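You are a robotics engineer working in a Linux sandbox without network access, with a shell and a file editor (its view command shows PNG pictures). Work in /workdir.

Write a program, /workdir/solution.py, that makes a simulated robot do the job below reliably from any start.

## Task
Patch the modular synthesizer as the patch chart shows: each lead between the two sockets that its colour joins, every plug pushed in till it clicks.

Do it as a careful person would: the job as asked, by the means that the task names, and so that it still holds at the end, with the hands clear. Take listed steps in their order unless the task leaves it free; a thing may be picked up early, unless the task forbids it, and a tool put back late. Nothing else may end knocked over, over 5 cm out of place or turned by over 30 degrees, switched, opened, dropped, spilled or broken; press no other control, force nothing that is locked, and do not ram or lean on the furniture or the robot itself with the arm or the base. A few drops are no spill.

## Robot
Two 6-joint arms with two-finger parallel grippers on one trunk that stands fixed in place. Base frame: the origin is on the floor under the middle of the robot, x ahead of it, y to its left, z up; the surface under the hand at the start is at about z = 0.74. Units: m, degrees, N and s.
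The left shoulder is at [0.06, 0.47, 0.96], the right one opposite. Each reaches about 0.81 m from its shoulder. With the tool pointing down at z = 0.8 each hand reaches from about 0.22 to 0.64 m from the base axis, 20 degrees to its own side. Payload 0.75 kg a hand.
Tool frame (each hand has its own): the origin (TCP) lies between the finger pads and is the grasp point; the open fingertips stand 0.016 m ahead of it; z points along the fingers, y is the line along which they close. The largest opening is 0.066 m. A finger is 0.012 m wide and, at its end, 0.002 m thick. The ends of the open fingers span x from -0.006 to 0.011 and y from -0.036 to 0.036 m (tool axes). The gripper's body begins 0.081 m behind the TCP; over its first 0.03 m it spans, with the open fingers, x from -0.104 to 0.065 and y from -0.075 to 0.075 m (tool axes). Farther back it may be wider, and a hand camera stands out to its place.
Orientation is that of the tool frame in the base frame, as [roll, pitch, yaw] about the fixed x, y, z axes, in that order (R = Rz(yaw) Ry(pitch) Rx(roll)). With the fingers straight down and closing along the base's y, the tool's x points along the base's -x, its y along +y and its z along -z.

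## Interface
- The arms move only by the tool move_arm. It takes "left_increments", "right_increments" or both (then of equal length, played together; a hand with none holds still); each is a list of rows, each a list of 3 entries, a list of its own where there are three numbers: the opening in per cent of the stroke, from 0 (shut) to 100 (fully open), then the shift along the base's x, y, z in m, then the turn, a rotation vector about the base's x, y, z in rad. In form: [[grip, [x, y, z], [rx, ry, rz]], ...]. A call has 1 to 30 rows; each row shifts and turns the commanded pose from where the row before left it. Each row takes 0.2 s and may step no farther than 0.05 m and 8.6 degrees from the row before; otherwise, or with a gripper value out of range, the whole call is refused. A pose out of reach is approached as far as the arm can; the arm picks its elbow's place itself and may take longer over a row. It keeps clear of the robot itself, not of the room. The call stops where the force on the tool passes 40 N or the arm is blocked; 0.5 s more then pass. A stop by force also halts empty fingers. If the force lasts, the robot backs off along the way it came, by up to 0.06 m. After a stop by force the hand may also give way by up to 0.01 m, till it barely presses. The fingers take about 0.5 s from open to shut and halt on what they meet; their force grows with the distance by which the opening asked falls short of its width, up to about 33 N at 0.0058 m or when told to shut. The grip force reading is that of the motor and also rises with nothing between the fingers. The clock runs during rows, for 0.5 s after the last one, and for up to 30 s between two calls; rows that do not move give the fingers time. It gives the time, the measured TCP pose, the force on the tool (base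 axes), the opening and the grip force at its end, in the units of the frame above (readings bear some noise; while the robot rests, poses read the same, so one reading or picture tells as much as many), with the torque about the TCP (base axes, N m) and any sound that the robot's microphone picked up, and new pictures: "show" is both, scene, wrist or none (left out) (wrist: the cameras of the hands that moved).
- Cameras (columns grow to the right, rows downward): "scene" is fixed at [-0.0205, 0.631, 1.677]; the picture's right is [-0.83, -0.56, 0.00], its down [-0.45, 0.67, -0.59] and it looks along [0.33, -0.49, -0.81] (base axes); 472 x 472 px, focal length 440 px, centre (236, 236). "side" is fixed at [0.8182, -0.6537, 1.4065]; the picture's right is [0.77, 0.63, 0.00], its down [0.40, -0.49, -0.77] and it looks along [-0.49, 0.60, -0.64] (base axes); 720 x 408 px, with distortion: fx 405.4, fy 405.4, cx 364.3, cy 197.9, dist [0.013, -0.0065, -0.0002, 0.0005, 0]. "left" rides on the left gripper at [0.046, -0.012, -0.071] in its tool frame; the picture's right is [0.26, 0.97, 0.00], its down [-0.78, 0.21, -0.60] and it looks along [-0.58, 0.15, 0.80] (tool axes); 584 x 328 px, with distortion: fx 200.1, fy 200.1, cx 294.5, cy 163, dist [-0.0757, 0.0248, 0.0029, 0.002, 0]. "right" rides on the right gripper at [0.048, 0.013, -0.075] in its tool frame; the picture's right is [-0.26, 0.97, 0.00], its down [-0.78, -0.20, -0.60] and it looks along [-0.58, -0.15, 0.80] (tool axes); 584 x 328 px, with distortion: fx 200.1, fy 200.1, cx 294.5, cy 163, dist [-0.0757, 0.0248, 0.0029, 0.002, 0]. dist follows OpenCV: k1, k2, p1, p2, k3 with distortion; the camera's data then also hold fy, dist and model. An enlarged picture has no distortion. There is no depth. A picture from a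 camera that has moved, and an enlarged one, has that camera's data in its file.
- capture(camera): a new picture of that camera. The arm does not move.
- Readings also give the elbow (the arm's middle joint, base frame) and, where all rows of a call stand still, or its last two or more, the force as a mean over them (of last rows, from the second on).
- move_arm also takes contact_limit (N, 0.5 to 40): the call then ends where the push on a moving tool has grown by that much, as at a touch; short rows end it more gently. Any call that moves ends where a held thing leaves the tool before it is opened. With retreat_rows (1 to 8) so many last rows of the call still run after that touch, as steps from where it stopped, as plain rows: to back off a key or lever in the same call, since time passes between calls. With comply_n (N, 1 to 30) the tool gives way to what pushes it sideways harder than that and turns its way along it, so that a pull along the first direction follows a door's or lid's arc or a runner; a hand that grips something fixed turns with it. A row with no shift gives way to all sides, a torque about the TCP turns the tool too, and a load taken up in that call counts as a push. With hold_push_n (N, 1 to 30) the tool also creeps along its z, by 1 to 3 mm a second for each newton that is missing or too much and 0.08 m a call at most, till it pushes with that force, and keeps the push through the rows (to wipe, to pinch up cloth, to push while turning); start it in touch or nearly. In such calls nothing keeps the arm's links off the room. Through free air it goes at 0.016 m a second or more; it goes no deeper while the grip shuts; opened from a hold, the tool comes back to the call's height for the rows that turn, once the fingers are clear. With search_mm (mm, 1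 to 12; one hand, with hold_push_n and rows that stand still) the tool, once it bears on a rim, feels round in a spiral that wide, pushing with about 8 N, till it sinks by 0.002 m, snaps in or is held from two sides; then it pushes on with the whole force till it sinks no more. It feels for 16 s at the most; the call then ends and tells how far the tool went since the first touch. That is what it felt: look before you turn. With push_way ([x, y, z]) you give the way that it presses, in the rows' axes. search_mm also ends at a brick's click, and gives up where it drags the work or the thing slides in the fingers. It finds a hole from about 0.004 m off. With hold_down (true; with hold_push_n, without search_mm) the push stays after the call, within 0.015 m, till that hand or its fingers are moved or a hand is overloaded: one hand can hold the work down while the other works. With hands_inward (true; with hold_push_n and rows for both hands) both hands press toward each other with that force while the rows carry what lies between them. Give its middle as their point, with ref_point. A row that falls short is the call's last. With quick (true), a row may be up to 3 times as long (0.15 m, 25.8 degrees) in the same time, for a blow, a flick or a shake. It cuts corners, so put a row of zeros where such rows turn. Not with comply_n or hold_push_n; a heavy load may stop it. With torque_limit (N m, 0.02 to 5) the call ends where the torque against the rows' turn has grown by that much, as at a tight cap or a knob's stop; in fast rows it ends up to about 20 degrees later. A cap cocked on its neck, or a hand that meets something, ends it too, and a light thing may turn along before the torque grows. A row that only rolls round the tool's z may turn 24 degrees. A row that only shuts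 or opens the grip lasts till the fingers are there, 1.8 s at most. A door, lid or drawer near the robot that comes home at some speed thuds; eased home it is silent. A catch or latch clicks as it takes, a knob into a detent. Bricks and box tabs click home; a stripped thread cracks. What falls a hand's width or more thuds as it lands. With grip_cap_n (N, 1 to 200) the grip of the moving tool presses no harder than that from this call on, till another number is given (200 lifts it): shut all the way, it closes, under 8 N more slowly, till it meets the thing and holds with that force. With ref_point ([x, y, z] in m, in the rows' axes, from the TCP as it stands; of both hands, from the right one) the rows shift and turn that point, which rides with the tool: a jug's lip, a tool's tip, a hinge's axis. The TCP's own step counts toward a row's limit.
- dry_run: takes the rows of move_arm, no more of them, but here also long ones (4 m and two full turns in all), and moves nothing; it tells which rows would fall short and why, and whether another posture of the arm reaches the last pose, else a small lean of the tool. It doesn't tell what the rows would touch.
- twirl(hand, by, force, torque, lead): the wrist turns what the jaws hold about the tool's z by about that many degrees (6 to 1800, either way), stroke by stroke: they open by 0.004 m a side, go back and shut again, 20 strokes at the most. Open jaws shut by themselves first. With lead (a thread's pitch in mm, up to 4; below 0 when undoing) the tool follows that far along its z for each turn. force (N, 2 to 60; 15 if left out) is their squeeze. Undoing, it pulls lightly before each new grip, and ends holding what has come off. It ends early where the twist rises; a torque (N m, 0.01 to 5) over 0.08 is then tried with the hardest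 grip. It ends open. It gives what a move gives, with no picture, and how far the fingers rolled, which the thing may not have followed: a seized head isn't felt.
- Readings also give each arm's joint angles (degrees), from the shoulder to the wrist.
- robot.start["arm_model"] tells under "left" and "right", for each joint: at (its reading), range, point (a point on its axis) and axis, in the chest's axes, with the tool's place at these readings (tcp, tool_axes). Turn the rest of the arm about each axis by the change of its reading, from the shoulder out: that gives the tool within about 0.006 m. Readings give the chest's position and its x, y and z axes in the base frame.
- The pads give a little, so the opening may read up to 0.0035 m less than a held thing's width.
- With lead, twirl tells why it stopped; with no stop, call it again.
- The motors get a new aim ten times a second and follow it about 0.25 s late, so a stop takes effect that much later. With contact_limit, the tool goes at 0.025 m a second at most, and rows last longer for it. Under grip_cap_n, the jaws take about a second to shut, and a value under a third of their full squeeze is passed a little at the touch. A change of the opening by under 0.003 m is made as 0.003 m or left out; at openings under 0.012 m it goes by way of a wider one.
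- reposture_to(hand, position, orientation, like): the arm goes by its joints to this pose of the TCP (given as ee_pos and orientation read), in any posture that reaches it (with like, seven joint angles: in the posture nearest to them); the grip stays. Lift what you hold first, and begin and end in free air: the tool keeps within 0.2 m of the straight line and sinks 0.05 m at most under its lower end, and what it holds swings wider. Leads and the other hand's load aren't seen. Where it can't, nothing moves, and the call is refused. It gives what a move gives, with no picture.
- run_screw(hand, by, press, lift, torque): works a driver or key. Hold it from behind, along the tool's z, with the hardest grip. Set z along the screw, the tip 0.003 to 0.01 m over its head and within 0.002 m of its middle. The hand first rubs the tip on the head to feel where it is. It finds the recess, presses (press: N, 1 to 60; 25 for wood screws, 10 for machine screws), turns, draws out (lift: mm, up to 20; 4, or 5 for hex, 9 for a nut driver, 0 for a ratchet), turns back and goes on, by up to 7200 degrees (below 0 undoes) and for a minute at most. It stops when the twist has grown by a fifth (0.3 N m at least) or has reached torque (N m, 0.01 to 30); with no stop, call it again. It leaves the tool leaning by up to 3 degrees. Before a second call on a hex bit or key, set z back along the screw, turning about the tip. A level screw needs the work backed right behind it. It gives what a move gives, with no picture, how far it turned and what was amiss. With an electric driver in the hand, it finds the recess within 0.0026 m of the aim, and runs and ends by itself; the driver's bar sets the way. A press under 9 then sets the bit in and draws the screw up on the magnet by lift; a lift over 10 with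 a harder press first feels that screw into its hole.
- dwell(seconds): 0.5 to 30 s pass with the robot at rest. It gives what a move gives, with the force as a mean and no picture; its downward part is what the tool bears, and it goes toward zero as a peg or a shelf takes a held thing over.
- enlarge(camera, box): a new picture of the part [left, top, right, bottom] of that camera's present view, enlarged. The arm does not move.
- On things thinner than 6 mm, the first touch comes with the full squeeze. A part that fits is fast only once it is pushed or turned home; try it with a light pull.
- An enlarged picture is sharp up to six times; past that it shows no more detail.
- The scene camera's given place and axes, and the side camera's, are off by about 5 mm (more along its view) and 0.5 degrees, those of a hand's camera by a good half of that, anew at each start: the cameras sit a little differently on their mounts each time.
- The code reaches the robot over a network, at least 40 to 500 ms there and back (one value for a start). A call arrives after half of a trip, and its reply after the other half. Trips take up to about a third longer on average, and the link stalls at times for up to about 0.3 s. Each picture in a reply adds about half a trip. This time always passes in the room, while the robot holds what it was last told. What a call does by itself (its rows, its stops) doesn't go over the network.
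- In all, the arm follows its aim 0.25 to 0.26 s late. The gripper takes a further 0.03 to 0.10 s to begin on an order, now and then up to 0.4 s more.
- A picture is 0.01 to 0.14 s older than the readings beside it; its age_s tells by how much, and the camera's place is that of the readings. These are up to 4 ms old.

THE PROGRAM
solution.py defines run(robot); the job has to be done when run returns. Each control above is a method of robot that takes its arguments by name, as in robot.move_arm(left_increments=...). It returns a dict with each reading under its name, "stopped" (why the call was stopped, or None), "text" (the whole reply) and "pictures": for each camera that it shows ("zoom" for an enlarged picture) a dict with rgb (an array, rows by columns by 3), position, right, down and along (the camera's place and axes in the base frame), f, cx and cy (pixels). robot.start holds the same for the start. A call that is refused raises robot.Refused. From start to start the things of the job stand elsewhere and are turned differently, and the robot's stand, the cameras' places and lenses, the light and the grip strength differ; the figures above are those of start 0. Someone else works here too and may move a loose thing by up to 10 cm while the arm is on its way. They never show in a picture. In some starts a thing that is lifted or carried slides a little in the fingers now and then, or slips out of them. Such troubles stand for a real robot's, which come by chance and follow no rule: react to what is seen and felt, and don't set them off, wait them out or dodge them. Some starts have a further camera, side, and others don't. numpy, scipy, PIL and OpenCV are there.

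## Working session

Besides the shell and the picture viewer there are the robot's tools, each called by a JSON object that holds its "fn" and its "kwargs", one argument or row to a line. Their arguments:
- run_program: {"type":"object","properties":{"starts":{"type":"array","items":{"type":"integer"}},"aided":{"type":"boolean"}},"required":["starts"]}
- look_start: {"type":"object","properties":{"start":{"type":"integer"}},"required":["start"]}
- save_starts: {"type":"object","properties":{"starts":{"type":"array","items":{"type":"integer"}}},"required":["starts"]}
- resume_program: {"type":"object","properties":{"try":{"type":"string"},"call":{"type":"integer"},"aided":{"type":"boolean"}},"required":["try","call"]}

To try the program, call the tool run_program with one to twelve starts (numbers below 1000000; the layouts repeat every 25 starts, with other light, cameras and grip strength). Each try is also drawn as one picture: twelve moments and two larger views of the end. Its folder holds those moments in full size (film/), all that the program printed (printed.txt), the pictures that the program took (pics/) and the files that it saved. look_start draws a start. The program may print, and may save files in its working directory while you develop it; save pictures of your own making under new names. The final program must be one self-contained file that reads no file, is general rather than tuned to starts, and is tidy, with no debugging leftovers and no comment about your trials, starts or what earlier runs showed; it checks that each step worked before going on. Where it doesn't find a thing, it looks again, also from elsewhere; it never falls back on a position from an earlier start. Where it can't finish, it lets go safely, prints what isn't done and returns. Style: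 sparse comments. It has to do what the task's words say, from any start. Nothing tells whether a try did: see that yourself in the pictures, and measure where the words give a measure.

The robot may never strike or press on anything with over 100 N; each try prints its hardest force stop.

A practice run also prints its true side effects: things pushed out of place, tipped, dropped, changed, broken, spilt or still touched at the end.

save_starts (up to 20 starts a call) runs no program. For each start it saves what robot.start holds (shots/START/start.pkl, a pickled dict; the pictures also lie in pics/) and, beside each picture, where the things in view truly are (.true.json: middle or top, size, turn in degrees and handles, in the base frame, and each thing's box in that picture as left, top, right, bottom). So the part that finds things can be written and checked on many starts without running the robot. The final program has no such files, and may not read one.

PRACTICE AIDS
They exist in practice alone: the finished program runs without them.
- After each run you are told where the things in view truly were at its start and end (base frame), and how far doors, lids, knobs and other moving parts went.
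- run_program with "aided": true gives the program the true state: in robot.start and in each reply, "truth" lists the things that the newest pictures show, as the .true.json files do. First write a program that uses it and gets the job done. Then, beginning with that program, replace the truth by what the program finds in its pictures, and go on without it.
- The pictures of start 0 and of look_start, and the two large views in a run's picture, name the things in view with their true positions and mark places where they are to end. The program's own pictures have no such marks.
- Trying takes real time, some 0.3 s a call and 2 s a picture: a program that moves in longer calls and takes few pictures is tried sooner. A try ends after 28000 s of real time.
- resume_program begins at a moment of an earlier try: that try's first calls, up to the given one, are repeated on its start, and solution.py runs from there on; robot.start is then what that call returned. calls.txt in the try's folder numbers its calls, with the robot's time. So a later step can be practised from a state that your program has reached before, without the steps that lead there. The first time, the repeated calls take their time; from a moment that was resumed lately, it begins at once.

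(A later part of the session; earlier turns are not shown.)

```bash
cd /workdir; cat src/h_job.py
```

```text
# ---------------------------------------------------------------- the job

# Rising pushes on a plug, with the fingers on its barrel and behind it.
BARREL_FORCES, SHOULDER_FORCES = (7, 12, 17, 20, 23, 25), (6, 14, 20, 25, 29, 32)
MOST_TROUBLES, MOST_TIME = 6, 2400


def shoulder_hold(angle):
    """The fingers shut on the boot, their tips against the back of the barrel."""
    return pose([0.0075, 0, 0.0163]) @ ry(angle) @ pose(0.0183 * Z)


def behind_hold(angle):
    return grasp(angle, BARREL_GRIP, 0.004)


def backed(tool, height):
    """A pose on the way between a socket and the free space over the cables."""
    return pose(0.45 * height * Z) @ tool @ pose(-0.6 * height * Z)


def depth(key):
    """Sockets that are far from the robot and from the panel's sides come first, so that no hand reaches over plugs."""
    return SOCKETS[key][0] - 0.8 * abs(SOCKETS[key][1])


class Job(Handler):
    def __init__(self, robot):
        super().__init__(robot)
        self.patch, self.mate_sought, self.tugged, self.troubles, self.snags = {}, False, False, 0, 0
        # By socket: the further pushes on a plug that has not clicked, and how often one was drawn out.
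        self.unclicked, self.pinches = {}, {}

    def plan_insert(self, arm, key, holds=behind_hold):
        """Cost, tool's pose and grip angle for a plug that is home; holds gives the grip for an angle."""
        ring = place(self.seat(key)) - BARREL_END * Z
        others = np.array([place(self.seat(each)) + z * Z for each in self.seated if each != key
                           for z in (0, 0.02, 0.04)] + [Z]) - ring

        def tools(x):
            return self.seat(key) @ rz(x[..., 0]) @ inv(holds(x[..., 1]))

        def cost(x):
            tool = tools(x)
            q, before = arm.solve(tool), arm.solve(backed(tool, 0.19))
            gap = self.clearance(self.body(arm, q, 0.024), without=key)
            sight = unit(place(tool @ arm.mount) + 0.044 * Z - ring)[..., None, :]
            blocked = over(0.018 - np.where(dot(others, sight) > 0, norm(np.cross(others, sight)), 1)).max(-1)
            spare = arm.strain(arm.solve(tools(x - [0, 5 * DEG])))
            return (arm.awkward(q) + arm.awkward(before) + 8 * spare + 300 * over(0.004 - gap) + 40 * blocked
                    + 8 * (x[..., 1] - 25 * DEG) ** 2 + 30 * over(abs(x[..., 1] - 30 * DEG) - 13 * DEG))

        best, value = minimise(cost, [0, 33 * DEG], [np.pi, 15 * DEG], rounds=8, size=100, first=500)
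        note('insert plan', arm.side, key, best / DEG, value, arm.solve(tools(best)) / DEG) #dev
        return value, tools(best), grip_angle(holds(best[1]))

    def stand_by(self, arm, key, tool):
        """Brings the second plug of a lead within its reach of the socket, out of the other hand's way."""
        other, socket = self.other(arm), boot(self.seat(key))
        bodies = [self.body(other, other.solve(backed(tool, height)), 0.03, other.hold) for height in (0, 0.1, 0.19)]
        self.travel(arm, self.plan_carry(arm, socket + [-0.04, 0.2 * arm.sign, 0.15], more=lambda plugs, body: (
            sum(100 * over(0.05 - apart(body, each)) for each in bodies)
            + 60 * over(norm(boot(plugs) - socket) - LEASH + 0.02))))

    def line_up(self, arm, key):
        """The tool's pose with its plug home, from a picture of plug and ring; also the ring's pose and the picture."""
        ring = self.panel @ pose(SOCKETS[key])
        view = self.inspect(arm, [place(ring)])
        if not from_behind(arm.hold):
            raise Failed('the plug has slipped in the fingers')
        seen, share = centre_ring(view, ring, arm.tool @ arm.hold)
        note('ring', place(inv(ring) @ seen) * 1000, share, 'tip', apply(inv(seen), ends(arm.tool @ arm.hold))[1] * 1000) #dev
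        ring = seen if share > 0.3 else ring
        return nearest_roll(ring @ pose(BARREL_END * Z) @ ry(np.pi), arm.hold, arm.tool), ring, view

    def press(self, arm, home, force, sway, advance=0.003):
        """Pushes down, or pulls, rocking the plug so that no side load jams it; gives the way left to home."""
        height = place(arm.tool - home)[2] - advance * np.sign(force)
        joints, farther = (arm.solve(pose((height - step * np.sign(force)) * Z) @ home) for step in (0, 0.004))
        friction = 0.8 * PLAY * np.sign(farther - joints) * [0, 1, 1, 0, 0, 0]
        turn, radius = np.arange(12) * np.pi / 4, sway * np.array([0.4, 0.8, 1, 1, 1, 1, 0.8, 0.6, 0.5, 0.4, 0.2, 0])
        commands = joints - arm.offset - sag(joints) + friction + arm.yielding(
            joints, vec(radius * np.cos(turn), radius * np.sin(turn), -force, 0, 0, 0))
        commands += np.outer(over(1 - np.arange(1, 13) / 3), arm.command - commands[-1])
        self.drive(arm, commands)
        note('press', force, (place(arm.tool) - place(home)) * 1000, arm.wrench[:3], self.clicks) #dev
        return place(arm.tool - home)[2]

    def lower(self, arm, home, aside, height):
        """Sets the tip of the pin to a height over its ring."""
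        self.glide(arm, pose(aside + (PIN_LENGTH + 0.006) * Z) @ home, 0.04)
        self.settle(arm, pose(aside + (PIN_LENGTH + 0.005) * Z) @ home, 0.0018)
        self.glide(arm, pose(aside + (PIN_LENGTH + height) * Z) @ home, 0.02)

    def within_room(self, arm, tools, shifts):
        """Joint angles for poses that are shifted aside as far as the arm's reach, the knobs and the plugs allow."""
        joints = arm.solve(pose(np.linspace(0, 1, 9)[:, None, None] * shifts) @ tools)
        free = self.clearance(self.body(arm, joints, hold=arm.hold), self.standing(self.other(arm))) > 0.002
        free &= arm.strain(joints) < arm.strain(joints[0]) + 0.5 * DEG
        return joints[free[1:].cumprod(0).sum(0), np.arange(len(shifts))]

    def circle(self, arm, goal, turns, radius):
        """Goes to a pose in circles, so that cables slip off the barrel and are not dragged down to the ring."""
        turn = np.arange(1, 12 * turns + 4) / 12
        tools = arm.tool @ nudge(np.minimum(turn / max(turns - 1, 0.25), 1)[:, None] * between(arm.tool, goal))
        radii = radius * np.minimum(3 * np.minimum(turn, turn[-1] - turn), 1)
        path = self.within_room(arm, tools, radii[:, None] * vec(np.cos(2 * np.pi * turn), np.sin(2 * np.pi * turn), 0))
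        self.follow(arm, path, 0.055)

    def sweep(self, arm, home, across, offset, stroke):
        """Shoves a cable off the ring with the pin, lest the barrel pinch it."""
        note('sweep', across, offset * 1000, stroke * 1000) #dev
        end = arm.forward(self.within_room(arm, pose((PIN_LENGTH + 0.006) * Z) @ home, stroke * across[None])[0])
        self.lower(arm, home, (offset - 0.0075) * across, 0.001)
        self.glide(arm, pose(-0.005 * Z) @ end, 0.02)

    def enter(self, arm, key, home):
        """Sets the pin into the socket; gives the tool's pose with the plug home."""
        error, strokes, turns = np.zeros(3), [0.03, 0.02], 5
        for _ in range(7):
            self.circle(arm, pose((PIN_LENGTH + 0.014) * Z) @ home, turns, 0.012)
            if self.pinches.get(key) and turns > 3:
                self.circle(arm, pose((PIN_LENGTH + 0.009) * Z) @ home, 2, 0.014 + 0.01 * self.pinches[key])
            home, ring, view = self.line_up(arm, key)
            above = pose((PIN_LENGTH + 0.014) * Z - error) @ home
            if norm(ends(arm.tool @ arm.hold) - ends(above @ arm.hold)).max() > 0.007:
                self.glide(arm, above, 0.04)
                home, ring, view = self.line_up(arm, key)
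            home = pose(-error) @ home
            cable = cable_on(view, ring, arm.tool @ arm.hold)
            if cable and strokes:
                self.sweep(arm, home, *cable, strokes.pop())
            else:
                self.lower(arm, home, 0, -0.003)
                left = place(arm.tool - home)[2]
                note('down', (place(arm.tool) - place(home)) * 1000, arm.wrench[:3]) #dev
                for _ in range(3):
                    before, left = left, self.press(arm, home, 2.5, 2, 0.004)
                    if left < PIN_LENGTH - 0.006:
                        return home
                    if before - left < 0.001:
                        break
                error = self.stalled(arm, key)
            self.glide(arm, pose(0.05 * Z) @ arm.tool)
            home, turns = self.line_up(arm, key)[0], 3
        raise Failed('the pin did not find its socket')

    def stalled(self, arm, key):
        """The error in the place of a tip that rests on the ring, which tells its distance from the camera."""
        self.relax(arm)
        _, ring, view = self.line_up(arm, key)
        sight = ends(arm.tool @ arm.hold)[1] + PIN_RADIUS * Z - place(view.pose)
        error = sight * ((place(ring) + PIN_RADIUS * Z - place(view.pose))[2] / sight[2] - 1)
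        note('stalled', error * 1000) #dev
        return error * (norm(error) < 0.004)

    def withdraw(self, arm):
        self.let_go(arm)
        self.glide(arm, backed(arm.tool, 0.14))

    def draw_out(self, arm, home):
        force, left = 5, place(arm.tool - home)[2]
        for _ in range(24):
            before, left = left, self.press(arm, home, -force, 4)
            if left > PIN_LENGTH + 0.002:
                return self.glide(arm, backed(arm.tool, 0.1))
            force = min(force + 5, 28) if left - before < 0.003 else max(force - 8, 5)
        self.relax(arm)
        self.withdraw(arm)
        raise Failed('the plug is stuck')

    def push_home(self, arm, key, home, forces):
        clicks, left, rebound = self.clicks, np.inf, 0
        try:
            for force in forces + 3 * forces[-1:]:
                before, left = left, self.press(arm, home, force, 4)
                if self.clicks > clicks or left < -0.005 or force == forces[-1] and before - left < 0.0007:
                    break
            self.relax(arm)
            rebound = place(arm.tool - home)[2] - left
            note('rebound', rebound * 1000, force) #dev
        finally:
            # A plug that clicks on a pinched cable springs out again.
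            if self.clicks > clicks and (rebound < 0.0015 or self.pinches.get(key, 0) > 1):
                del self.unclicked[key]
            self.withdraw(arm)
        snap(self, place(self.panel) + [-0.05, 0, 0.05], 0.3) #dev

    def approach(self, arm, tool):
        """Goes to the free space over a socket; false if the synthesizer turns out to have moved."""
        above = arm.solve(backed(tool, 0.145))
        if self.panel_moved(arm, self.view(arm, self.travel(arm, above, show='wrist'))):
            return False
        if abs(above - arm.joints).max() > 0.1:
            self.travel(arm, above)
        return True

    def insert(self, arm, key):
        tool = self.plan_insert(arm, key, lambda _: arm.hold)[1]
        if self.other(arm).hold is None:
            self.park(self.other(arm))
        else:
            self.stand_by(self.other(arm), key, tool)
        if not self.approach(arm, tool):
            return
        self.inspect(arm)
        home = nearest_roll(self.seat(key), arm.hold, tool)
        if from_behind(arm.hold) and arm.strain(arm.solve(home)) < arm.strain(arm.solve(tool)) + 2 * DEG:
            checkpoint(self) #dev
            home = self.enter(arm, key, home)
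            self.seated[key], self.unclicked[key] = self.colour, 0
            self.push_home(arm, key, home, BARREL_FORCES)

    def standing_plug(self, arm, key):
        """The picture's score for a plug in a socket, how far it stands out, and whether the ring looks bare."""
        view = self.zoom(arm, ends(self.seat(key)), 0.025)
        seat = match_face(view, self.panel, self.face, 0.008, 0)[0] @ inv(self.panel) @ self.seat(key)
        plug, score = fit_plug(view, self.seated[key], near(seat @ pose(-0.008 * Z)),
                               [0.0005, 0.0005, 0.03, 0.02, 0.02], True)
        bare = (norm(find_rings(view, self.panel @ pose(SOCKETS[key]), (0.02, 0.02))) < 0.003).any()
        note('stands', key, place(inv(seat) @ plug) * 1000, score, bare) #dev
        return score, place(plug - seat)[2], bare

    def unseat(self, key):
        self.hints[self.seated.pop(key)].append(place(self.seat(key)))
        self.unclicked.pop(key, None)

    def mend(self, key):
        """Pushes on the back of a plug that has not clicked; if that was in vain before, draws it out to begin anew."""
        holds = behind_hold if self.unclicked[key] else shoulder_hold
        plans = [(self.plan_insert(arm, key, holds), arm) for arm in self.arms if arm.hold is None]
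        (_, home, _), arm = min(plans, key=lambda plan: plan[0][0])
        if self.other(arm).hold is None:
            self.park(self.other(arm))
        arm.grip = 0.03
        if not self.approach(arm, home):
            return
        self.glide(arm, backed(home, 0.055))
        score, height, bare = self.standing_plug(arm, key)
        height = np.clip(height, 0, PIN_LENGTH) if score > 0.9 else 0.004
        if score > 0.9 or not bare:
            on_plug = pose((height + 0.003 * (holds is shoulder_hold)) * Z) @ home
            self.glide(arm, on_plug, 0.04)
            self.settle(arm, on_plug, 0.0015)
            self.set_grip(arm, 0)
            note('on plug', arm.opening * 1000) #dev
        if not 0.004 < arm.opening < 0.02:
            self.unseat(key)
            raise Failed('the plug does not stand in its socket')
        if holds is shoulder_hold:
            self.unclicked[key] += 1
            return self.push_home(arm, key, home, SHOULDER_FORCES)
        hold = inv(arm.tool) @ pose(height * Z) @ self.seat(key)
        self.draw_out(arm, pose(-height * Z) @ arm.tool)
        self.unseat(key)
        arm.hold, self.pinches[key] = squared(hold), self.pinches.get(key, 0) + 1
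        raise Failed('the plug did not click')

    def choose(self, keys, handy):
        """The plan, arm and socket to go on with; handy is the arm that can get the plug soonest."""
        plans = [(self.plan_insert(arm, key), arm, key) for key in keys for arm in self.arms]
        return min(plans, key=lambda plan: plan[0][0] + (plan[1] is not handy) - 5 * depth(plan[2]))

    def fetch(self, arms, keys, views):
        """Picks up a loose plug: by its pin for the other arm, by its barrel if it has to come back to this one."""
        plugs, view = self.find(arms, views)
        foot = self.hooking_foot(plugs) if self.other_end() is None and not self.tugged else None
        if foot is not None:
            plugs = [max(plugs, key=lambda plug: foot[1] * dot(boot(plug), axis(self.panel, 1)))]
        grips = BY_PIN + BY_BARREL if foot is None else BY_BOOT
        choices = [(self.plan_pick(arm, plug, grips, self.clutter(view, plug))[0] + norm(place(plug) - arm.shoulder),
                    arm, plug) for arm in arms for plug in plugs]
        _, arm, plug = min(choices, key=lambda choice: choice[0])
        if self.other(arm).hold is None:
            self.park(self.other(arm))
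        if foot is not None:
            self.tugged = True
            self.pick(arm, plug, grips)
            self.unhook(arm, foot, view)
            return self.panel_moved(arm, self.look(arm, place(self.panel), 0.26))
        passed_on = self.choose(keys, self.other(arm))[1] is not arm
        self.pick(arm, plug, BY_PIN + BY_BARREL if passed_on != (self.troubles % 3 == 2) else BY_BARREL + BY_PIN)
        self.inspect(arm)
        if self.other_end(arm) is None:
            self.mate_sought = False
            self.hoist(arm)
            self.lay_out(arm, view)
        else:
            self.travel(arm, self.plan_carry(arm, np.r_[boot(arm.tool @ arm.hold)[:2], self.table + 0.22]), 0.1)
            self.inspect(arm)

    def step(self, keys):
        """Takes the lead in work one move nearer to its open sockets."""
        holders = sorted((arm for arm in self.arms if arm.hold is not None), key=lambda arm: not from_behind(arm.hold))
        if not holders:
            return self.fetch(self.arms, keys, 14)
        holder, other = holders[0], self.other(holders[0])
        if from_behind(holder.hold):
            values = {key: self.plan_insert(holder, key, lambda _: holder.hold)[0] for key in keys}
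            key = min(keys, key=lambda key: values[key] - 5 * depth(key))
            if values[key] < 4:
                # The second plug is picked up before the first goes in and drags it out of reach.
                handy = any(other.sign * (hint - place(self.panel))[1] > 0 for hint in self.hints[self.colour])
                if len(keys) > 1 and other.hold is None and handy and not self.mate_sought:
                    self.mate_sought = True
                    return self.fetch([other], [each for each in keys if each != key], 6)
                return self.insert(holder, key)
        (_, _, angle), arm, _ = self.choose(keys, other if by_pin(holder.hold) else holder)
        if other.hold is not None:
            self.put_down(other)
        elif arm is other and by_pin(holder.hold):
            self.hand_over(holder, behind_hold(angle))
        elif arm is holder and not by_pin(holder.hold):
            self.hand_over(holder, grasp(-80 * DEG, PIN_GRIP + 0.001, 0.008))
        else:
            self.put_down(holder)

    def slip_out(self, arm):
        """Draws an empty hand sideways out of a cable's loop: away from the lead in work, next time the other way."""
        side = unit(axis(arm.tool, 1) * [1, 1, 0])
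        lead = np.mean([place(self.seat(key)) for key in self.patch[self.colour]], 0)
        side *= np.sign(dot(side, place(arm.tool) - lead)) * (-1) ** self.snags
        self.snags += 1
        slack = pose(-np.clip(self.clearance(self.standing(arm)) - 0.02, 0, 0.03) * Z) @ arm.tool
        note('SLIP OUT', side) #dev
        self.glide(arm, slack, 0.05)
        self.glide(arm, arm.forward(self.within_room(arm, slack, 0.11 * side[None])[0]), 0.05)

    def recover(self, start_over):
        """Gets the hands out of contact, and empties those whose grip is in doubt."""
        self.call('dwell', seconds=0.5)
        for arm in self.arms:
            held_down, arm.held_down = arm.held_down, False
            with suppress(Unreachable):
                if held_down and arm.grip > 0 and self.headroom(self.standing(arm)) < 0.03:
                    self.slip_out(arm)
            if arm.hold is not None and arm.opening < 0.0015:
                arm.hold = None
                self.hints[self.colour].append(place(arm.tool))
            if arm.hold is None and arm.grip < 0.01:
                self.set_grip(arm, 0.026)
            with suppress(Unreachable):
                if self.clearance(self.standing(arm)) < 0.02:
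                    self.glide(arm, pose(0.04 * Z) @ arm.tool)
            with suppress(Unreachable):
                if min(self.clearance(self.standing(arm)) - 0.02, self.headroom(self.standing(arm))) < 0:
                    self.glide(arm, backed(arm.tool, 0.09), 0.05)
        for arm in self.arms:
            if arm.hold is not None and (start_over or arm.unsure):
                self.put_down(arm)

    def patch_lead(self, colour):
        self.colour, self.mate_sought, self.tugged, self.troubles, pending = colour, False, False, 0, False
        for _ in range(24):
            if self.time > MOST_TIME:
                raise GiveUp('it takes too long')
            keys = [key for key in self.patch[colour] if key not in self.seated]
            loose = [key for key in self.patch[colour] if key in self.unclicked]
            try:
                if pending:
                    self.recover(self.troubles % 3 == 0)
                    pending = False
                if self.troubles >= MOST_TROUBLES or not keys + loose:
                    break
                checkpoint(self) #dev
                self.mend(loose[0]) if loose else self.step(keys)
            except Failed as trouble:
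                print('%s lead: %s' % (colour, trouble))
                note('TROUBLE', trouble) #dev
                snap(self, place(self.panel), 0.5) #dev
                self.troubles, self.tugged, pending = self.troubles + 1, False, True
                if self.troubles > MOST_TROUBLES + 1:
                    break
        self.empty_hands()

    def empty_hands(self):
        for arm in self.arms:
            if arm.hold is not None:
                try:
                    self.put_down(arm)
                except Failed:
                    arm.hold = None
                    self.set_grip(arm, 0.026)

    def review(self):
        """Looks whether each plug still stands home in its socket."""
        sightings = {key: [] for key in self.seated}
        for arm in self.arms:
            self.park(self.other(arm))
            arm.grip, point = STROKE, apply(self.panel, [[-0.02, 0.05 * arm.sign, 0.02]])[0]
            for swing, tilt in ((0, 40), (-25, 25)):
                azimuth = np.arctan2(*(point - arm.shoulder)[1::-1]) + swing * DEG * arm.sign
                self.panel_moved(arm, self.look(arm, point, 0.25, azimuth=azimuth, tilt=tilt * DEG), 0.007)
                for key, seen in sightings.items():
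                    if SOCKETS[key][1] * arm.sign > -0.01:
                        seen.append(self.standing_plug(arm, key))
        for key, seen in sightings.items():
            # Only the lower of an arm's two views tells the height well.
            score, height, _ = max(seen[::2])
            if max(seen)[0] < 0.9 and any(bare for _, _, bare in seen):
                self.unseat(key)
            elif score > 1.1 and height > 0.0026:
                self.unclicked.setdefault(key, 0)

    def missing(self):
        return [colour for colour, keys in self.patch.items()
                if any(key not in self.seated or key in self.unclicked for key in keys)]

    def work(self):
        for _ in range(3):
            try:
                self.calibrate()
                self.patch = self.read_chart()
                break
            except Failed as trouble:
                print('Looking again: %s.' % trouble)
                note('TROUBLE', trouble) #dev
        else:
            raise GiveUp('the panel or the chart was not made out')
        for _ in range(3):
            for colour in sorted(self.missing(), key=lambda colour: sorted(-depth(key) for key in self.patch[colour])):
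                self.patch_lead(colour)
            try:
                self.review()
            except Failed as trouble:
                print('Last look: %s.' % trouble)
                note('TROUBLE', trouble) #dev
                self.recover(False)
                continue
            if not self.missing():
                break

    def finish(self):
        self.empty_hands()
        for arm in self.arms:
            self.park(arm)


def run(robot):
    job = Job(robot)
    for stage in (job.work, job.finish):
        try:
            stage()
        except (Failed, GiveUp) as trouble:
            print('Stopped: %s.' % trouble)
    missing = job.missing() if job.patch else list(COLOURS)
    print('Not patched: %s.' % ', '.join(missing) if missing else 'All leads are patched.')
```

```bash
cd /workdir; cat src/f_find.py; diff src/g_hand.py src_v10/g_hand.py; diff src/h_job.py src_v10/h_job.py; for f in a_base b_arm c_panel d_plug e_rig f_find; do diff src/$f.py src_v10/$f.py; done
```

```text
# ---------------------------------------------------------------- finding loose plugs

class Finder(Rig):
    def __init__(self, robot):
        super().__init__(robot)
        self.hints = {colour: [] for colour in COLOURS}

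    def case_distance(self, points):
        return box_distance((points - place(self.panel)) @ self.panel[:3, :3] * [1, 1, 0] - 0.03 * Z,
                            CASE_LOW, CASE_HIGH)

    def support(self, view, ray):
        """Where a ray meets a barrel that lies on the synthesizer or on the table; None if it meets neither."""
        eye = place(view.pose)
        top, low = (eye + ray * (height + BARREL_RADIUS - eye[2]) / ray[2]
                    for height in (place(self.panel)[2], self.table))
        point = top if self.case_distance(top) < 0 else low
        clear = self.chart_distance(np.linspace(eye, point, 80)).min() > 0.002
        return point if clear and 0.12 < point[0] < 0.85 and abs(point[1]) < 0.8 else None

    def locate(self, view, colour, guess):
        """A loose plug near a guessed place, with its score: lying flat if that fits, else in any pose."""
        ray = unit(guess - place(view.pose))
        point, flat = self.support(view, ray), (None, -1)
        if point is not None:
            flat = fit_plug(view, colour, near(facing(point, X)), [0.002, 0.015, 0.015, 6.3, 0.2])
        if flat[1] > 0.8:
            return flat
        sight = facing(guess - 0.01 * ray, ray)
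        plug, score = fit_plug(view, colour, lambda x: pose(apply(sight, x[..., None, :3])[..., 0, :]) @ rz(x[..., 3])
                               @ ry(np.pi / 2 + x[..., 4]), [0.015, 0.015, 0.05, 6.3, 1.6])
        return (plug, score - 0.1) if score - 0.1 > flat[1] and self.room(ends(plug)).min() > -0.006 else flat

    def raised(self, view, plug):
        """A loose plug's pose allowing for its lying on another, which its size in a close picture tells."""
        ray = unit(place(plug) - place(view.pose))

        def model(x):
            return pose(x[..., :1] * ray / ray[2]) @ near(plug)(x[..., :5] * [0, 1, 1, 1, 1])

        higher = fit_plug(view, self.colour, model, [0.012, 0.003, 0.006, 0.1, 0.2])[0]
        note('raised', (ends(higher) - ends(plug))[:, 2] * 1000) #dev
        return higher if (ends(higher) - ends(plug))[:, 2].mean() > 0.007 else plug

    def spot(self, arm, view):
        """The loose plugs of the lead in work that a picture shows, and places that deserve another look."""
        known = [self.seat(key) for key in self.seated if self.seated[key] == self.colour]
        known += [each.tool @ each.hold for each in self.arms if each.hold is not None]
        found, doubts = [], []
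        for ray in barrels(view, self.colour, self.table + BARREL_RADIUS)[:6]:
            point = self.support(view, ray)
            taken = known + found
            if point is None or len(taken) > 1 or any(hidden(view, point, plug, 0.004) for plug in taken):
                continue
            plug, score = self.locate(view, self.colour, point)
            note('   spot', self.colour, place(plug) * 1000, axis(plug), score) #dev
            if 0.45 < score < 0.85:
                plug, score = self.locate(self.zoom(arm, place(plug), 0.055), self.colour, place(plug))
                note('   spot zoomed', place(plug) * 1000, axis(plug), score) #dev
            if any(hidden(view, place(plug), each) for each in taken):
                continue
            if score > 0.7 and view.shows(place(plug) + np.outer([-0.025, 0.025], axis(plug))).all():
                found.append(plug)
            elif score > 0.45 or not view.shows(point, 25):
                doubts.append(point)
        return found, doubts

    def later(self):
        return [colour for colour in COLOURS if colour not in (self.colour, *self.seated.values())]

    def remember(self, view):
        """Notes where the leads that come later seem to lie."""
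        for colour in [each for each in self.later() if not self.hints[each]]:
            for ray in barrels(view, colour, self.table + BARREL_RADIUS)[:3]:
                point = self.support(view, ray)
                if point is not None and self.case_distance(point) > 0 and self.locate(view, colour, point)[1] > 0.7:
                    self.hints[colour] = [point]
                    break

    def covered(self, arm, view, points):
        """Which places the hand's camera sees well: near enough, clear of the fingers and with nothing in the way."""
        sight = points - place(view.pose)
        local = sight @ arm.tool[:3, :3]
        free = self.room(points - np.array([0.02, 0.04, 0.07, 0.12])[:, None, None, None] * unit(sight)).min(0) > 0
        return (free & (norm(sight) < 0.45) & (local[..., 0] > -0.4 * local[..., 2])
                & view.shows(points, 0.03 * view.f[0] / norm(sight)[..., None]))

    def find(self, arms, views):
        """Loose plugs of the lead in work and the picture of them; looks at the likeliest place not yet seen."""
        points = vec(*np.mgrid[0.22:0.8:0.02, -0.72:0.73:0.02], self.table + BARREL_RADIUS)
        points[self.case_distance(points) < 0, 2] += PANEL_HEIGHT
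        aside = points[..., 1] - place(self.panel)[1]
        hints, tether = self.hints[self.colour], self.other_end()
        if hints or tether is not None:
            odds = sum(np.exp(-norm((points - hint)[..., :2]) / 0.07) for hint in hints) + np.full(aside.shape, 0.002)
        else:
            odds = np.exp(-((points[..., 0] - 0.55) / 0.15) ** 2 - ((abs(aside) - 0.32) / 0.2) ** 2) + 0.01
        odds *= (self.chart_distance(points) > 0.005) * (1 if tether is None else norm(points - tether) < CORD + 0.08)
        odds *= np.max([arm.sign * aside > -0.15 for arm in arms], 0)
        doubts, visited = [], []
        for turn in range(views):
            point = doubts.pop(0) if doubts else points.reshape(-1, 3)[blur(odds, 2.5).argmax()]
            visited.append(point)
            arm = max(arms, key=lambda arm: arm.sign * (point - place(self.panel))[1])
            if len(arms) > 1:
                self.park(self.other(arm))
            arm.grip = STROKE
            odds *= np.where(norm((points - point)[..., :2]) < 0.05, 0.3, 1)
            try:
                view = self.look(arm, point, 0.27 if hints else 0.34, tilt=(8, 20, 0)[turn % 3] * DEG, aim=-15 * DEG)
            except Unreachable:
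                continue
            odds *= np.where(self.covered(arm, view, points), 0.02, 1)
            self.remember(view)
            found, doubts = self.spot(arm, view)
            doubts = [each for each in doubts if norm(visited - each).min() > 0.06]
            note('find', self.colour, point, [place(each) * 1000 for each in found], len(doubts)) #dev
            if found:
                others = [hint for hint in hints if len(found) < 2 and norm(hint - place(found[0])) > 0.1]
                self.hints[self.colour] = others[-1:] + [place(plug) for plug in found]
                return found, view
        raise Failed('no loose %s plug was found' % self.colour)
222,227c222,227
<     def hooking_foot(self, plugs):
<         """The synthesizer's foot that the cables of these plugs run to, in the panel's frame; None if there is none."""
<         gaps = np.min([rod_distance(apply(self.panel, FEET), boot(plug), boot(plug) - 0.22 * axis(plug))
<                        for plug in plugs], 0)
<         note('feet', gaps * 1000) #dev
<         return FEET[gaps.argmin()] if gaps.min() < 0.035 else None
---
>     def nearest_foot(self, plugs):
>         """The synthesizer's foot that a lead is likeliest to lie round, and how near each plug's cable passes it."""
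>         feet = apply(self.panel, FEET)
>         gaps = np.array([rod_distance(feet, boot(plug), boot(plug) - 0.22 * axis(plug)) for plug in plugs])
>         note('feet', gaps.min(1) * 1000) #dev
>         return feet[gaps.min(0).argmin()], gaps[:, gaps.min(0).argmin()]
229,233c229,230
<     def plan_pull(self, arm, foot):
<         """Joint angles for a sweep round a foot, and for a pull upward from a face of the case beyond it."""
<         turns = np.sign(foot[1]) * np.linspace(75, 145 if foot[0] > 0 else 215, 4) * DEG
<         sweep = apply(self.panel, foot + vec(0.2 * np.cos(turns), 0.2 * np.sin(turns), np.linspace(0.1, 0.15, 4)))
<         edge = apply(self.panel, [foot * ([0, 1.25, 1] if foot[0] > 0 else [1.45, 0.5, 1])])[0]
---
>     def unhook(self, arm, edge, view):
>         """Draws a lead out from round a foot: a slow pull raises that corner of the case till the other plug passes."""
235c232
<         low, high = edge + 0.22 * Z - 0.035 * outward, edge + 0.6 * Z + 0.01 * outward
---
>         low, high = edge + 0.18 * Z - 0.035 * outward, edge + 0.6 * Z + 0.01 * outward
238,241c235,237
<             before, after = np.r_[3:-1:-1, np.zeros(count)] / 3, np.r_[np.zeros(4), np.linspace(0, 1, count)]
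<             heading, slope = np.moveaxis(x.reshape(-1, 2, 3) @ np.array([before, 1 + 0 * after, after]), 1, 0)
<             return arm.solve(pose(np.vstack([sweep, np.linspace(low, high, count)])) @ rz(heading) @ ry(slope)
<                              @ pose(-BOOT_END * Z) @ inv(arm.hold))
---
>             share = np.linspace(0, 1, count)
>             return arm.solve(pose(np.linspace(low, high, count)) @ rz(x[..., :1] + x[..., 1:2] * share)
>                              @ ry(x[..., 2:3] + x[..., 3:] * share) @ pose(-BOOT_END * Z) @ inv(arm.hold))
245,250c241,246
<             gap = self.clearance(self.body(arm, q[:, :5], hold=arm.hold), against).min(-1)
<             backward = over(np.diff(q[:, 4:, 1:3], axis=1) + 3 * DEG).sum((1, 2))
<             tilts = x[:, 4] ** 2 + (x[:, 4] + x[:, 5]) ** 2 + 0.3 * (x[:, 4] + x[:, 3]) ** 2
<             return (arm.awkward(q).mean(-1) + 200 * over(0.025 - gap) + 10 * backward + 2 * tilts
<                     + 0.3 * (x[:, 0] ** 2 + x[:, 2] ** 2) + 2 * (over(65 * DEG - q[:, 4:, 2]) ** 2).sum(-1)
<                     + 5 * over(abs(np.diff(q, axis=1)) - 0.6).sum((1, 2)))
---
>             gap = self.clearance(self.body(arm, q[..., 0, :], hold=arm.hold), against)
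>             backward = over(np.diff(q[..., 1:3], axis=-2) + 3 * DEG).sum((-1, -2))
>             tilts = (x[..., 2] ** 2 + (x[..., 2] + x[..., 3]) ** 2)
>             return (arm.awkward(q).mean(-1) + 200 * over(0.04 - gap) + 10 * backward + 2 * tilts + 0.3 * x[..., 1] ** 2
>                     + 2 * (over(65 * DEG - q[..., 2]) ** 2).sum(-1)
>                     + 5 * over(abs(np.diff(q, axis=-2)) - 0.5).sum((-1, -2)))
252,262c248,250
<         best, value = minimise(cost, np.zeros(6), [1, np.pi, 0.5, 0.6, 0.6, 0.6], size=150, first=1000)
<         note('pull plan', edge * 1000, best / DEG, value, joints(best, 3)[0] / DEG) #dev
<         return np.split(joints(best, 44)[0], [4])
< 
<     def unhook(self, arm, foot, view):
<         """Draws a lead out from round a foot: a slow pull raises the case there till the other plug passes under."""
<         # The taut cable is first led past the corner, since the case would swivel if it were lifted there.
<         sweep, path = self.plan_pull(arm, foot)
<         for goal in (*sweep, path[0]):
<             self.travel(arm, goal, 0.06)
<             note('LED', place(arm.tool) * 1000, arm.wrench[:3], self.spy(1) if hasattr(self, 'spy') else '') #dev
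---
>         path = joints(minimise(cost, np.zeros(4), [np.pi, 0.5, 0.6, 0.6], size=150, first=800)[0], 48)
>         note('pull plan', path[[0, 16, 32, 47]] / DEG) #dev
>         self.travel(arm, path[0], 0.06)
271c259
<             note('PULL', boot(arm.tool @ arm.hold) * 1000, arm.wrench[:3], len(steps), self.spy() if hasattr(self, 'spy') else '') #dev
---
>             note('PULL', place(arm.tool) * 1000, arm.wrench[:3], arm.opening * 1000, len(steps), ((arm.command - arm.reading + sag(arm.joints)) / DEG).round(1)) #dev
269,274c269,273
<         foot = self.hooking_foot(plugs) if self.other_end() is None and not self.tugged else None
<         if foot is not None:
<             plugs = [max(plugs, key=lambda plug: foot[1] * dot(boot(plug), axis(self.panel, 1)))]
<         grips = BY_PIN + BY_BARREL if foot is None else BY_BOOT
<         choices = [(self.plan_pick(arm, plug, grips, self.clutter(view, plug))[0] + norm(place(plug) - arm.shoulder),
<                     arm, plug) for arm in arms for plug in plugs]
---
>         foot, gaps = self.nearest_foot(plugs)
>         hooked = gaps.min() < 0.035 and self.other_end() is None and not self.tugged
>         grips = BY_BOOT if hooked else BY_PIN + BY_BARREL
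>         choices = [(self.plan_pick(arm, plug, grips, self.clutter(view, plug))[0] + norm(place(plug) - arm.shoulder)
>                     + 25 * gap * hooked, arm, plug) for arm in arms for plug, gap in zip(plugs, gaps)]
278c277
<         if foot is not None:
---
>         if hooked:
281c280
<             self.unhook(arm, foot, view)
---
>             self.unhook(arm, foot + 0.03 * unit(boot(plug) - foot), view)
```

```bash
cd /workdir; cp -r src src_v11_sweep; cp src_v10/g_hand.py src_v10/h_job.py src/; cat src/e_rig.py
```

```text
# ---------------------------------------------------------------- moving and looking

STAND_FRONT, STAND_TOP = 0.19, 0.835
# How far plugged cables arch beyond their sockets.
LOOP = np.array([0.12, 0.12, 0.105])


class Rig:
    """The two arms and what they have to keep clear of."""

    def __init__(self, robot):
        self.robot = robot
        self.left, self.right = self.arms = [Arm(robot.start, side) for side in ('left', 'right')]
        self.panel = pose([0.48, 0, 0.8])
        self.chart = self.face = None
        self.seated = {}
        self.colour = None
        self.clicks, self.time = 0, 0

    @property
    def table(self):
        return place(self.panel)[2] - PANEL_HEIGHT

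    def other(self, arm):
        return self.right if arm is self.left else self.left

    def call(self, name, **arguments):
        try:
            reply = getattr(self.robot, name)(**arguments)
        except self.robot.Refused as refusal:
            raise Failed('%s was refused: %s' % (name, refusal))
        self.clicks += any('snap' in line or 'click' in line
                           for line in reply['text'].split('\n') if line.startswith('heard'))
        if 'left_ee_pos' in reply:
            self.time = reply['time']
            for arm in self.arms:
                arm.read(reply)
        return reply

    def room(self, points, without=None):
        """Distance to the table, the synthesizer with its knobs and plugs, the chart and the robot's stand."""
        local = (points - place(self.panel)) @ self.panel[:3, :3]
        gap = np.minimum(points[..., 2] - self.table, box_distance(local, CASE_LOW, CASE_HIGH))
        posts = [(knob, 0.011, 0.017) for knob in KNOBS]
        posts += [(SOCKETS[key], BARREL_RADIUS, 0.052) for key in self.seated if key != without]
        near = gap < 0.11
        close, least = local[near], gap[near]
        for foot, radius, height in posts:
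            aside = np.hypot(close[:, 0] - foot[0], close[:, 1] - foot[1]) - radius
            above = close[:, 2] - height
            least = np.minimum(least, np.hypot(over(aside), over(above)) + np.minimum(np.maximum(aside, above), 0))
        gap[near] = least
        stand = np.hypot(over(points[..., 0] - STAND_FRONT), over(points[..., 2] - STAND_TOP))
        return np.minimum.reduce([gap, stand, self.chart_distance(points)])

    def chart_distance(self, points):
        sheet = pose([0.55, 0, self.table]) @ ry(-CHART_LEAN) if self.chart is None else self.chart
        local = (points - place(sheet)) @ sheet[:3, :3]
        return box_distance(local, np.array([-0.2, -CHART_HALF_WIDTH, -0.25]),
                            np.array([CHART_HEIGHT, CHART_HALF_WIDTH, 0.003]))

    def body(self, arm, joints, opening=None, hold=None):
        points, radii = arm.balls(joints, arm.opening if opening is None else opening)
        radii = radii + np.minimum(0.3 * radii, 0.006)
        if hold is not None:
            points = np.concatenate([points, apply(arm.forward(joints) @ hold, PLUG_BALLS[:, :3])], -2)
            radii = np.r_[radii, PLUG_BALLS[:, 3]]
        return points, radii

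    def clearance(self, body, against=None, without=None):
        points, radii = body
        gap = (self.room(points, without) - radii).min(-1)
        return gap if against is None else np.minimum(gap, apart(body, against))

    def headroom(self, body):
        """Distance from a body to the space through which the plugged cables arch."""
        points, radii = body
        sockets = np.array([SOCKETS[key] for key in self.seated] or [-Z])
        local = (points - place(self.panel)) @ self.panel[:3, :3]
        return (box_distance(local, sockets.min(0) - LOOP, sockets.max(0) + LOOP) - radii).min(-1)

    def standing(self, arm):
        return self.body(arm, arm.joints, hold=arm.hold)

    def drive(self, arm, commands, show='none', **options):
        commands = np.clip(commands, *JOINT_STOPS)
        rows = arm.rows(commands)
        for first in range(0, len(rows), 30):
            reply = self.call('move_arm', show=show if first + 30 >= len(rows) else 'none',
                              **{arm.side + '_increments': rows[first:first + 30]}, **options)
            if reply['stopped'] or 'out of reach' in reply['text']:
                for each in self.arms:
                    each.command, each.adrift = each.reading - sag(each.joints), True
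                arm.held_down = bool(reply['stopped']) and place(arm.forward(commands[-1]) - arm.tool)[2] > 0.01
                raise Stopped('the %s arm fell short: %s' % (arm.side, reply['stopped'] or 'out of reach'))
        arm.command = commands[-1]
        return reply

    def resync(self, arm):
        """Sets the commanded pose anew, since a stop leaves it unknown."""
        command, arm.adrift = np.clip(arm.reading - sag(arm.joints), *JOINT_STOPS), False
        tool = arm.forward(command)
        self.call('reposture_to', hand=arm.side, position=place(tool).tolist(), like=list(arm.angles),
                  orientation=Rotation.from_matrix(tool[:3, :3]).as_euler('xyz', degrees=True).tolist())
        note('resync', arm.side, (arm.reading - sag(arm.joints) - command) / DEG) #dev
        arm.command = command

    def follow(self, arm, path, speed=0.2, **options):
        reply = self.drive(arm, arm.commands(path, speed), **options)
        note('   miss', arm.side, between(arm.forward(path[-1]), arm.tool)[:3] * 1000, (path[-1] - arm.joints) / DEG, arm.wrench[:3]) #dev
        return reply

    def relax(self, arm):
        self.drive(arm, np.linspace(arm.command, arm.reading - sag(arm.joints), 5)[[1, 2, 3, 4, 4]])

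    def glide(self, arm, tool, speed=0.08, **options):
        """A straight move of the tool."""
        start = arm.tool
        path = arm.solve(start @ nudge(np.linspace(0, 1, 21)[1:, None] * between(start, tool)))
        if path[:, 2].min() < 8 * DEG or abs(np.diff(np.vstack([arm.joints, path]), axis=0)).max() > 0.5:
            raise Unreachable('a straight move is out of reach')
        return self.follow(arm, path, speed, **options)

    def settle(self, arm, tool, tolerance):
        miss = between(arm.tool, tool)
        if norm(miss[:3]) > tolerance or norm(miss[3:]) > 1.5 * DEG:
            self.glide(arm, tool, 0.05)

    def set_grip(self, arm, opening):
        arm.grip = opening
        self.drive(arm, np.array([arm.command] * 2))

    def other_end(self, arm=None):
        """Where the lead in work is plugged in or held, other than by this arm; None if nowhere."""
        plugs = [each.tool @ each.hold for each in self.arms if each is not arm and each.hold is not None]
        plugs += [self.seat(key) for key, colour in self.seated.items() if colour == self.colour]
        return boot(plugs[0]) if plugs else None

    def seat(self, key):
        return self.panel @ pose(SOCKETS[key] + BARREL_END * Z) @ ry(np.pi)

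    def route(self, arm, goal):
        start, against, tether = arm.joints, self.standing(self.other(arm)), self.other_end(arm)
        opening = max(arm.opening, arm.grip)

        def paths(bends, count):
            t = np.linspace(0, 1, count + 1)[1:, None]
            return (start + t * (goal - start) + 3 * t * (1 - t) ** 2 * bends[..., None, :6]
                    + 3 * t * t * (1 - t) * bends[..., None, 6:])

        def gaps(joints):
            body = self.body(arm, joints, opening, arm.hold)
            return vec(self.clearance(body, against), self.headroom(body))

        ends = np.minimum(gaps(np.array([start, goal])), 0.035)
        share = np.linspace(0, 1, 21)[1:, None]
        span = max(abs(goal - start).max(), 0.02) * 0.08
        wanted = np.minimum(0.035, np.minimum(ends[0] + share * span, ends[1] + (1 - share) * span)) - 0.002
        allowed = max(arm.strain(start), arm.strain(goal)) + 0.01

        def faults(bends):
            joints = paths(bends, 20)
            out = over(wanted - gaps(joints)).max(-2) @ [1, 0.4] + 0.1 * over(arm.strain(joints) - allowed).max(-1)
            if tether is not None and arm.hold is not None:
                reach = norm(boot(arm.forward(joints) @ arm.hold) - tether)
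                out += over(reach - np.maximum(reach[..., [0, -1]].max(-1, keepdims=True), LEASH)).max(-1) * 0.3
            return out

        bends = np.zeros(12)
        if faults(bends) > 0.004:
            bends, _ = minimise(lambda b: 100 * faults(b) + 0.3 * norm(b * np.tile([1, 1, 1, 0.4, 0.4, 0.2], 2)),
                                bends, np.full(12, 0.7), rounds=12, size=50, first=150)
            if gaps(paths(bends, 40))[:, 0].min() < min(ends[:, 0].min(), 0.004) - 0.004:
                raise Unreachable('no free way for the %s arm' % arm.side)
        return paths(bends, 40)

    def travel(self, arm, goal, speed=None, **options):
        if arm.adrift:
            self.resync(arm)
        return self.follow(arm, self.route(arm, goal), speed or (0.2 if arm.hold is None else 0.15), **options)

    def view(self, arm, reply=None):
        reply = reply or self.call('capture', camera=arm.side)
        return View(reply['pictures'][arm.side], arm.tool @ arm.mount, arm.cast)

    def zoom(self, arm, points, margin):
        """An enlarged picture from a hand's camera that takes in the points."""
        camera, lens = arm.tool @ arm.mount, arm.lens
        pixels = np.nan_to_num(lens.project(np.reshape(points, (-1, 3)), camera))
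        pad = lens.f[0] * margin / norm(np.reshape(points, (-1, 3)) - place(camera)).min()
        half = np.minimum(np.maximum(np.ptp(pixels, axis=0) / 2 + pad, lens.size / 12), lens.size / 2 - 1)
        middle = np.clip((pixels.min(0) + pixels.max(0)) / 2, half, lens.size - 1 - half)
        box = np.r_[middle - half, middle + half].round().astype(int).tolist()
        return View(self.call('enlarge', camera=arm.side, box=box)['pictures']['zoom'], camera, arm.cast)

    def viewpoint(self, arm, point, distance, azimuth=None, tilt=25 * DEG, roll=0.0, aim=-13 * DEG):
        """Joint angles from which the hand's camera sees a point, the tool about as azimuth, tilt and roll say."""
        if azimuth is None:
            azimuth = np.arctan2(*(point - arm.shoulder)[1::-1])
        wish, against = np.array([azimuth, tilt, roll, distance]), self.standing(self.other(arm))

        def joints(x):
            return arm.solve(pose(point) @ rz(x[..., 0]) @ ry(np.pi - x[..., 1]) @ rz(x[..., 2])
                             @ pose(-place(arm.mount) - x[..., 3:] * vec(np.sin(aim), 0, np.cos(aim))))

        def cost(x):
            q = joints(x)
            body = self.body(arm, q, max(arm.opening, arm.grip), arm.hold)
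            return (30 * arm.strain(q) + 300 * over(0.025 - self.clearance(body, against))
                    + 50 * over(0.02 - self.headroom(body)) + (((x - wish) * [1, 1.5, 0.7, 8]) ** 2).sum(-1))

        best, _ = minimise(cost, wish, [1.2, 0.7, 1.5, 0.6 * distance], rounds=8, size=100, first=400)
        if arm.strain(joints(best)) > 0.02:
            raise Unreachable('no view for the %s hand' % arm.side)
        return joints(best)

    def look(self, arm, point, distance, **wish):
        return self.view(arm, self.travel(arm, self.viewpoint(arm, point, distance, **wish), show='wrist'))

    def park(self, arm):
        goal = arm.solve(pose(arm.shoulder + [0.3, -0.04 * arm.sign, 0]) @ ry(np.pi))
        if abs(goal - arm.joints).max() > 0.05:
            self.travel(arm, goal)

    def level(self, view, camera):
        """The panel's pose on the table, from a camera's pose in its frame."""
        panel = view.pose @ inv(camera)
        ray = place(panel) - place(view.pose)
        middle = place(panel) + ray * (place(self.panel)[2] - place(panel)[2]) / ray[2]
        return pose(middle) @ rz(np.arctan2(panel[1, 0], panel[0, 0]))

    def glimpse(self):
        """A rough place of the panel, from the fixed camera."""
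        picture = self.call('capture', camera='scene')['pictures']['scene']
        view = View(picture, camera_pose(picture))
        sighting = sight_panel(view, self.panel)
        if sighting:
            self.panel = self.level(view, sighting[0])

    def panel_moved(self, arm, view, tolerance=0.004):
        """Whether the synthesizer has left its place; if so, it is found again."""
        for distance in (None, 0.24, 0.32):
            if distance:
                view = self.look(arm, place(self.panel), distance)
            panel, lead = match_face(view, self.panel, self.face)
            note('face', distance, norm(apply(panel, RINGS) - apply(self.panel, RINGS)).max() * 1000, lead) #dev
            if norm(apply(panel, RINGS) - apply(self.panel, RINGS)).max() < tolerance:
                break
            if distance and lead > 1.25:
                self.panel = panel
                return True
        return False

    def read_chart(self):
        point, marks = np.array([0.76, place(self.panel)[1], self.table + 0.1]), {}
        for arm, (distance, tilt, aside) in zip(3 * self.arms, CHART_VIEWS):
            arm.grip = 0.012
            view = self.look(arm, point + aside * Y * (self.chart is None), distance, tilt=tilt * DEG, aim=-14 * DEG)
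            chart = find_chart(view, self.table)
            if chart is not None:
                self.chart, point = chart, apply(chart, CHART_DOTS[:len(RINGS)]).mean(0)
                marks.update(read_chart(view, chart))
            self.park(arm)
            patch = {colour: [key for key in marks if marks[key] == colour] for colour in COLOURS}
            note('chart', None if chart is None else place(chart), patch) #dev
            if all(len(keys) == 2 for keys in patch.values()):
                return patch
            marks = {key: colour for key, colour in marks.items() if len(patch[colour]) <= 2}
        raise Failed('the chart could not be read')

    def calibrate(self):
        for arm in self.arms:
            self.park(arm)
        self.glimpse()
        calibration, faces = Calibration(self.arms, self.panel), []
        for arm in self.arms:
            for shift in ([0.45, 0.03, -0.06], [0.5, 0.1, -0.08], [0.4, -0.05, -0.04]):
                tool = pose(arm.shoulder + np.multiply(shift, [1, arm.sign, 1])) @ ry(190 * DEG)
                picture = self.travel(arm, arm.solve(tool), show='wrist')['pictures'][arm.side]
                arm.cast = colour_cast(picture['rgb'])
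                edges = finger_edges(View(picture, arm.given_mount), arm.opening)
                if edges and len(edges[0]) > 45:
                    calibration.edges.append((arm, *edges))
                    break
            calibration.solve()
            arm.grip, seen = 0.012, 0
            for aside, distance, swing, tilt, roll in SURVEY:
                point = apply(self.panel, [[-0.02, aside * arm.sign, 0]])[0]
                azimuth = np.arctan2(*(point - arm.shoulder)[1::-1]) + swing * DEG * arm.sign
                try:
                    view = self.look(arm, point, distance, azimuth=azimuth, tilt=tilt * DEG, roll=roll * DEG * arm.sign)
                except Unreachable:
                    continue
                sighting = sight_panel(view, self.panel, 6 if seen > 1 else 8)
                if sighting and (seen < 2 or norm(place(self.panel @ sighting[0]) - place(view.pose)) < 0.015):
                    calibration.sightings.append((arm, arm.reading, *sighting))
                    faces.append(lettering(view, view.pose @ inv(sighting[0])))
                    self.panel, seen = calibration.solve(), seen + 1
                if seen == 7:
                    break
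            if seen < 4:
                raise Failed('the panel was not found')
            self.park(arm)
        self.face = np.mean(faces, 0)
        self.face /= np.sqrt(blur(self.face ** 2, 15)) + 0.1
        note('calibrated', np.sort(abs(calibration.misfit(calibration.values)[28:28 + 6 * len(calibration.sightings)]))[[-1, -5, -15]]) #dev


# Views of the panel: place along it, distance, and the tool's swing, tilt and roll.
SURVEY = [(0, 0.33, 0, 25, 0), (0, 0.27, 0, 35, 50), (0.04, 0.2, 25, 30, -50), (0.04, 0.22, 0, 25, -130),
          (0, 0.19, 0, 30, 0), (0.05, 0.2, -25, 20, 90), (0, 0.21, -10, 35, 140), (0, 0.38, 0, 30, 20),
          (0.05, 0.25, 15, 15, 0), (0, 0.25, -15, 35, -30), (-0.03, 0.28, 0, 45, 30), (0.03, 0.18, 10, 30, 40)]
# Views of the chart, by each hand in turn: distance, the tool's tilt, and how far aside it is sought.
CHART_VIEWS = [(0.5, 45, 0), (0.42, 35, 0), (0.38, 25, 0.15), (0.45, 45, -0.15), (0.33, 30, 0), (0.33, 15, 0)]


def bulk(body):
    """A body without its fingers."""
    return body[0][..., 2 * len(FINGER_BALLS):, :], body[1][2 * len(FINGER_BALLS):]


def apart(body, other):
    (a, a_radii), (b, b_radii) = body, other
    squares = dot(a, a)[..., :, None] + dot(b, b)[..., None, :] - 2 * a @ np.swapaxes(b, -1, -2)
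    return (np.sqrt(over(squares)) - a_radii[:, None] - b_radii).min((-1, -2))
```

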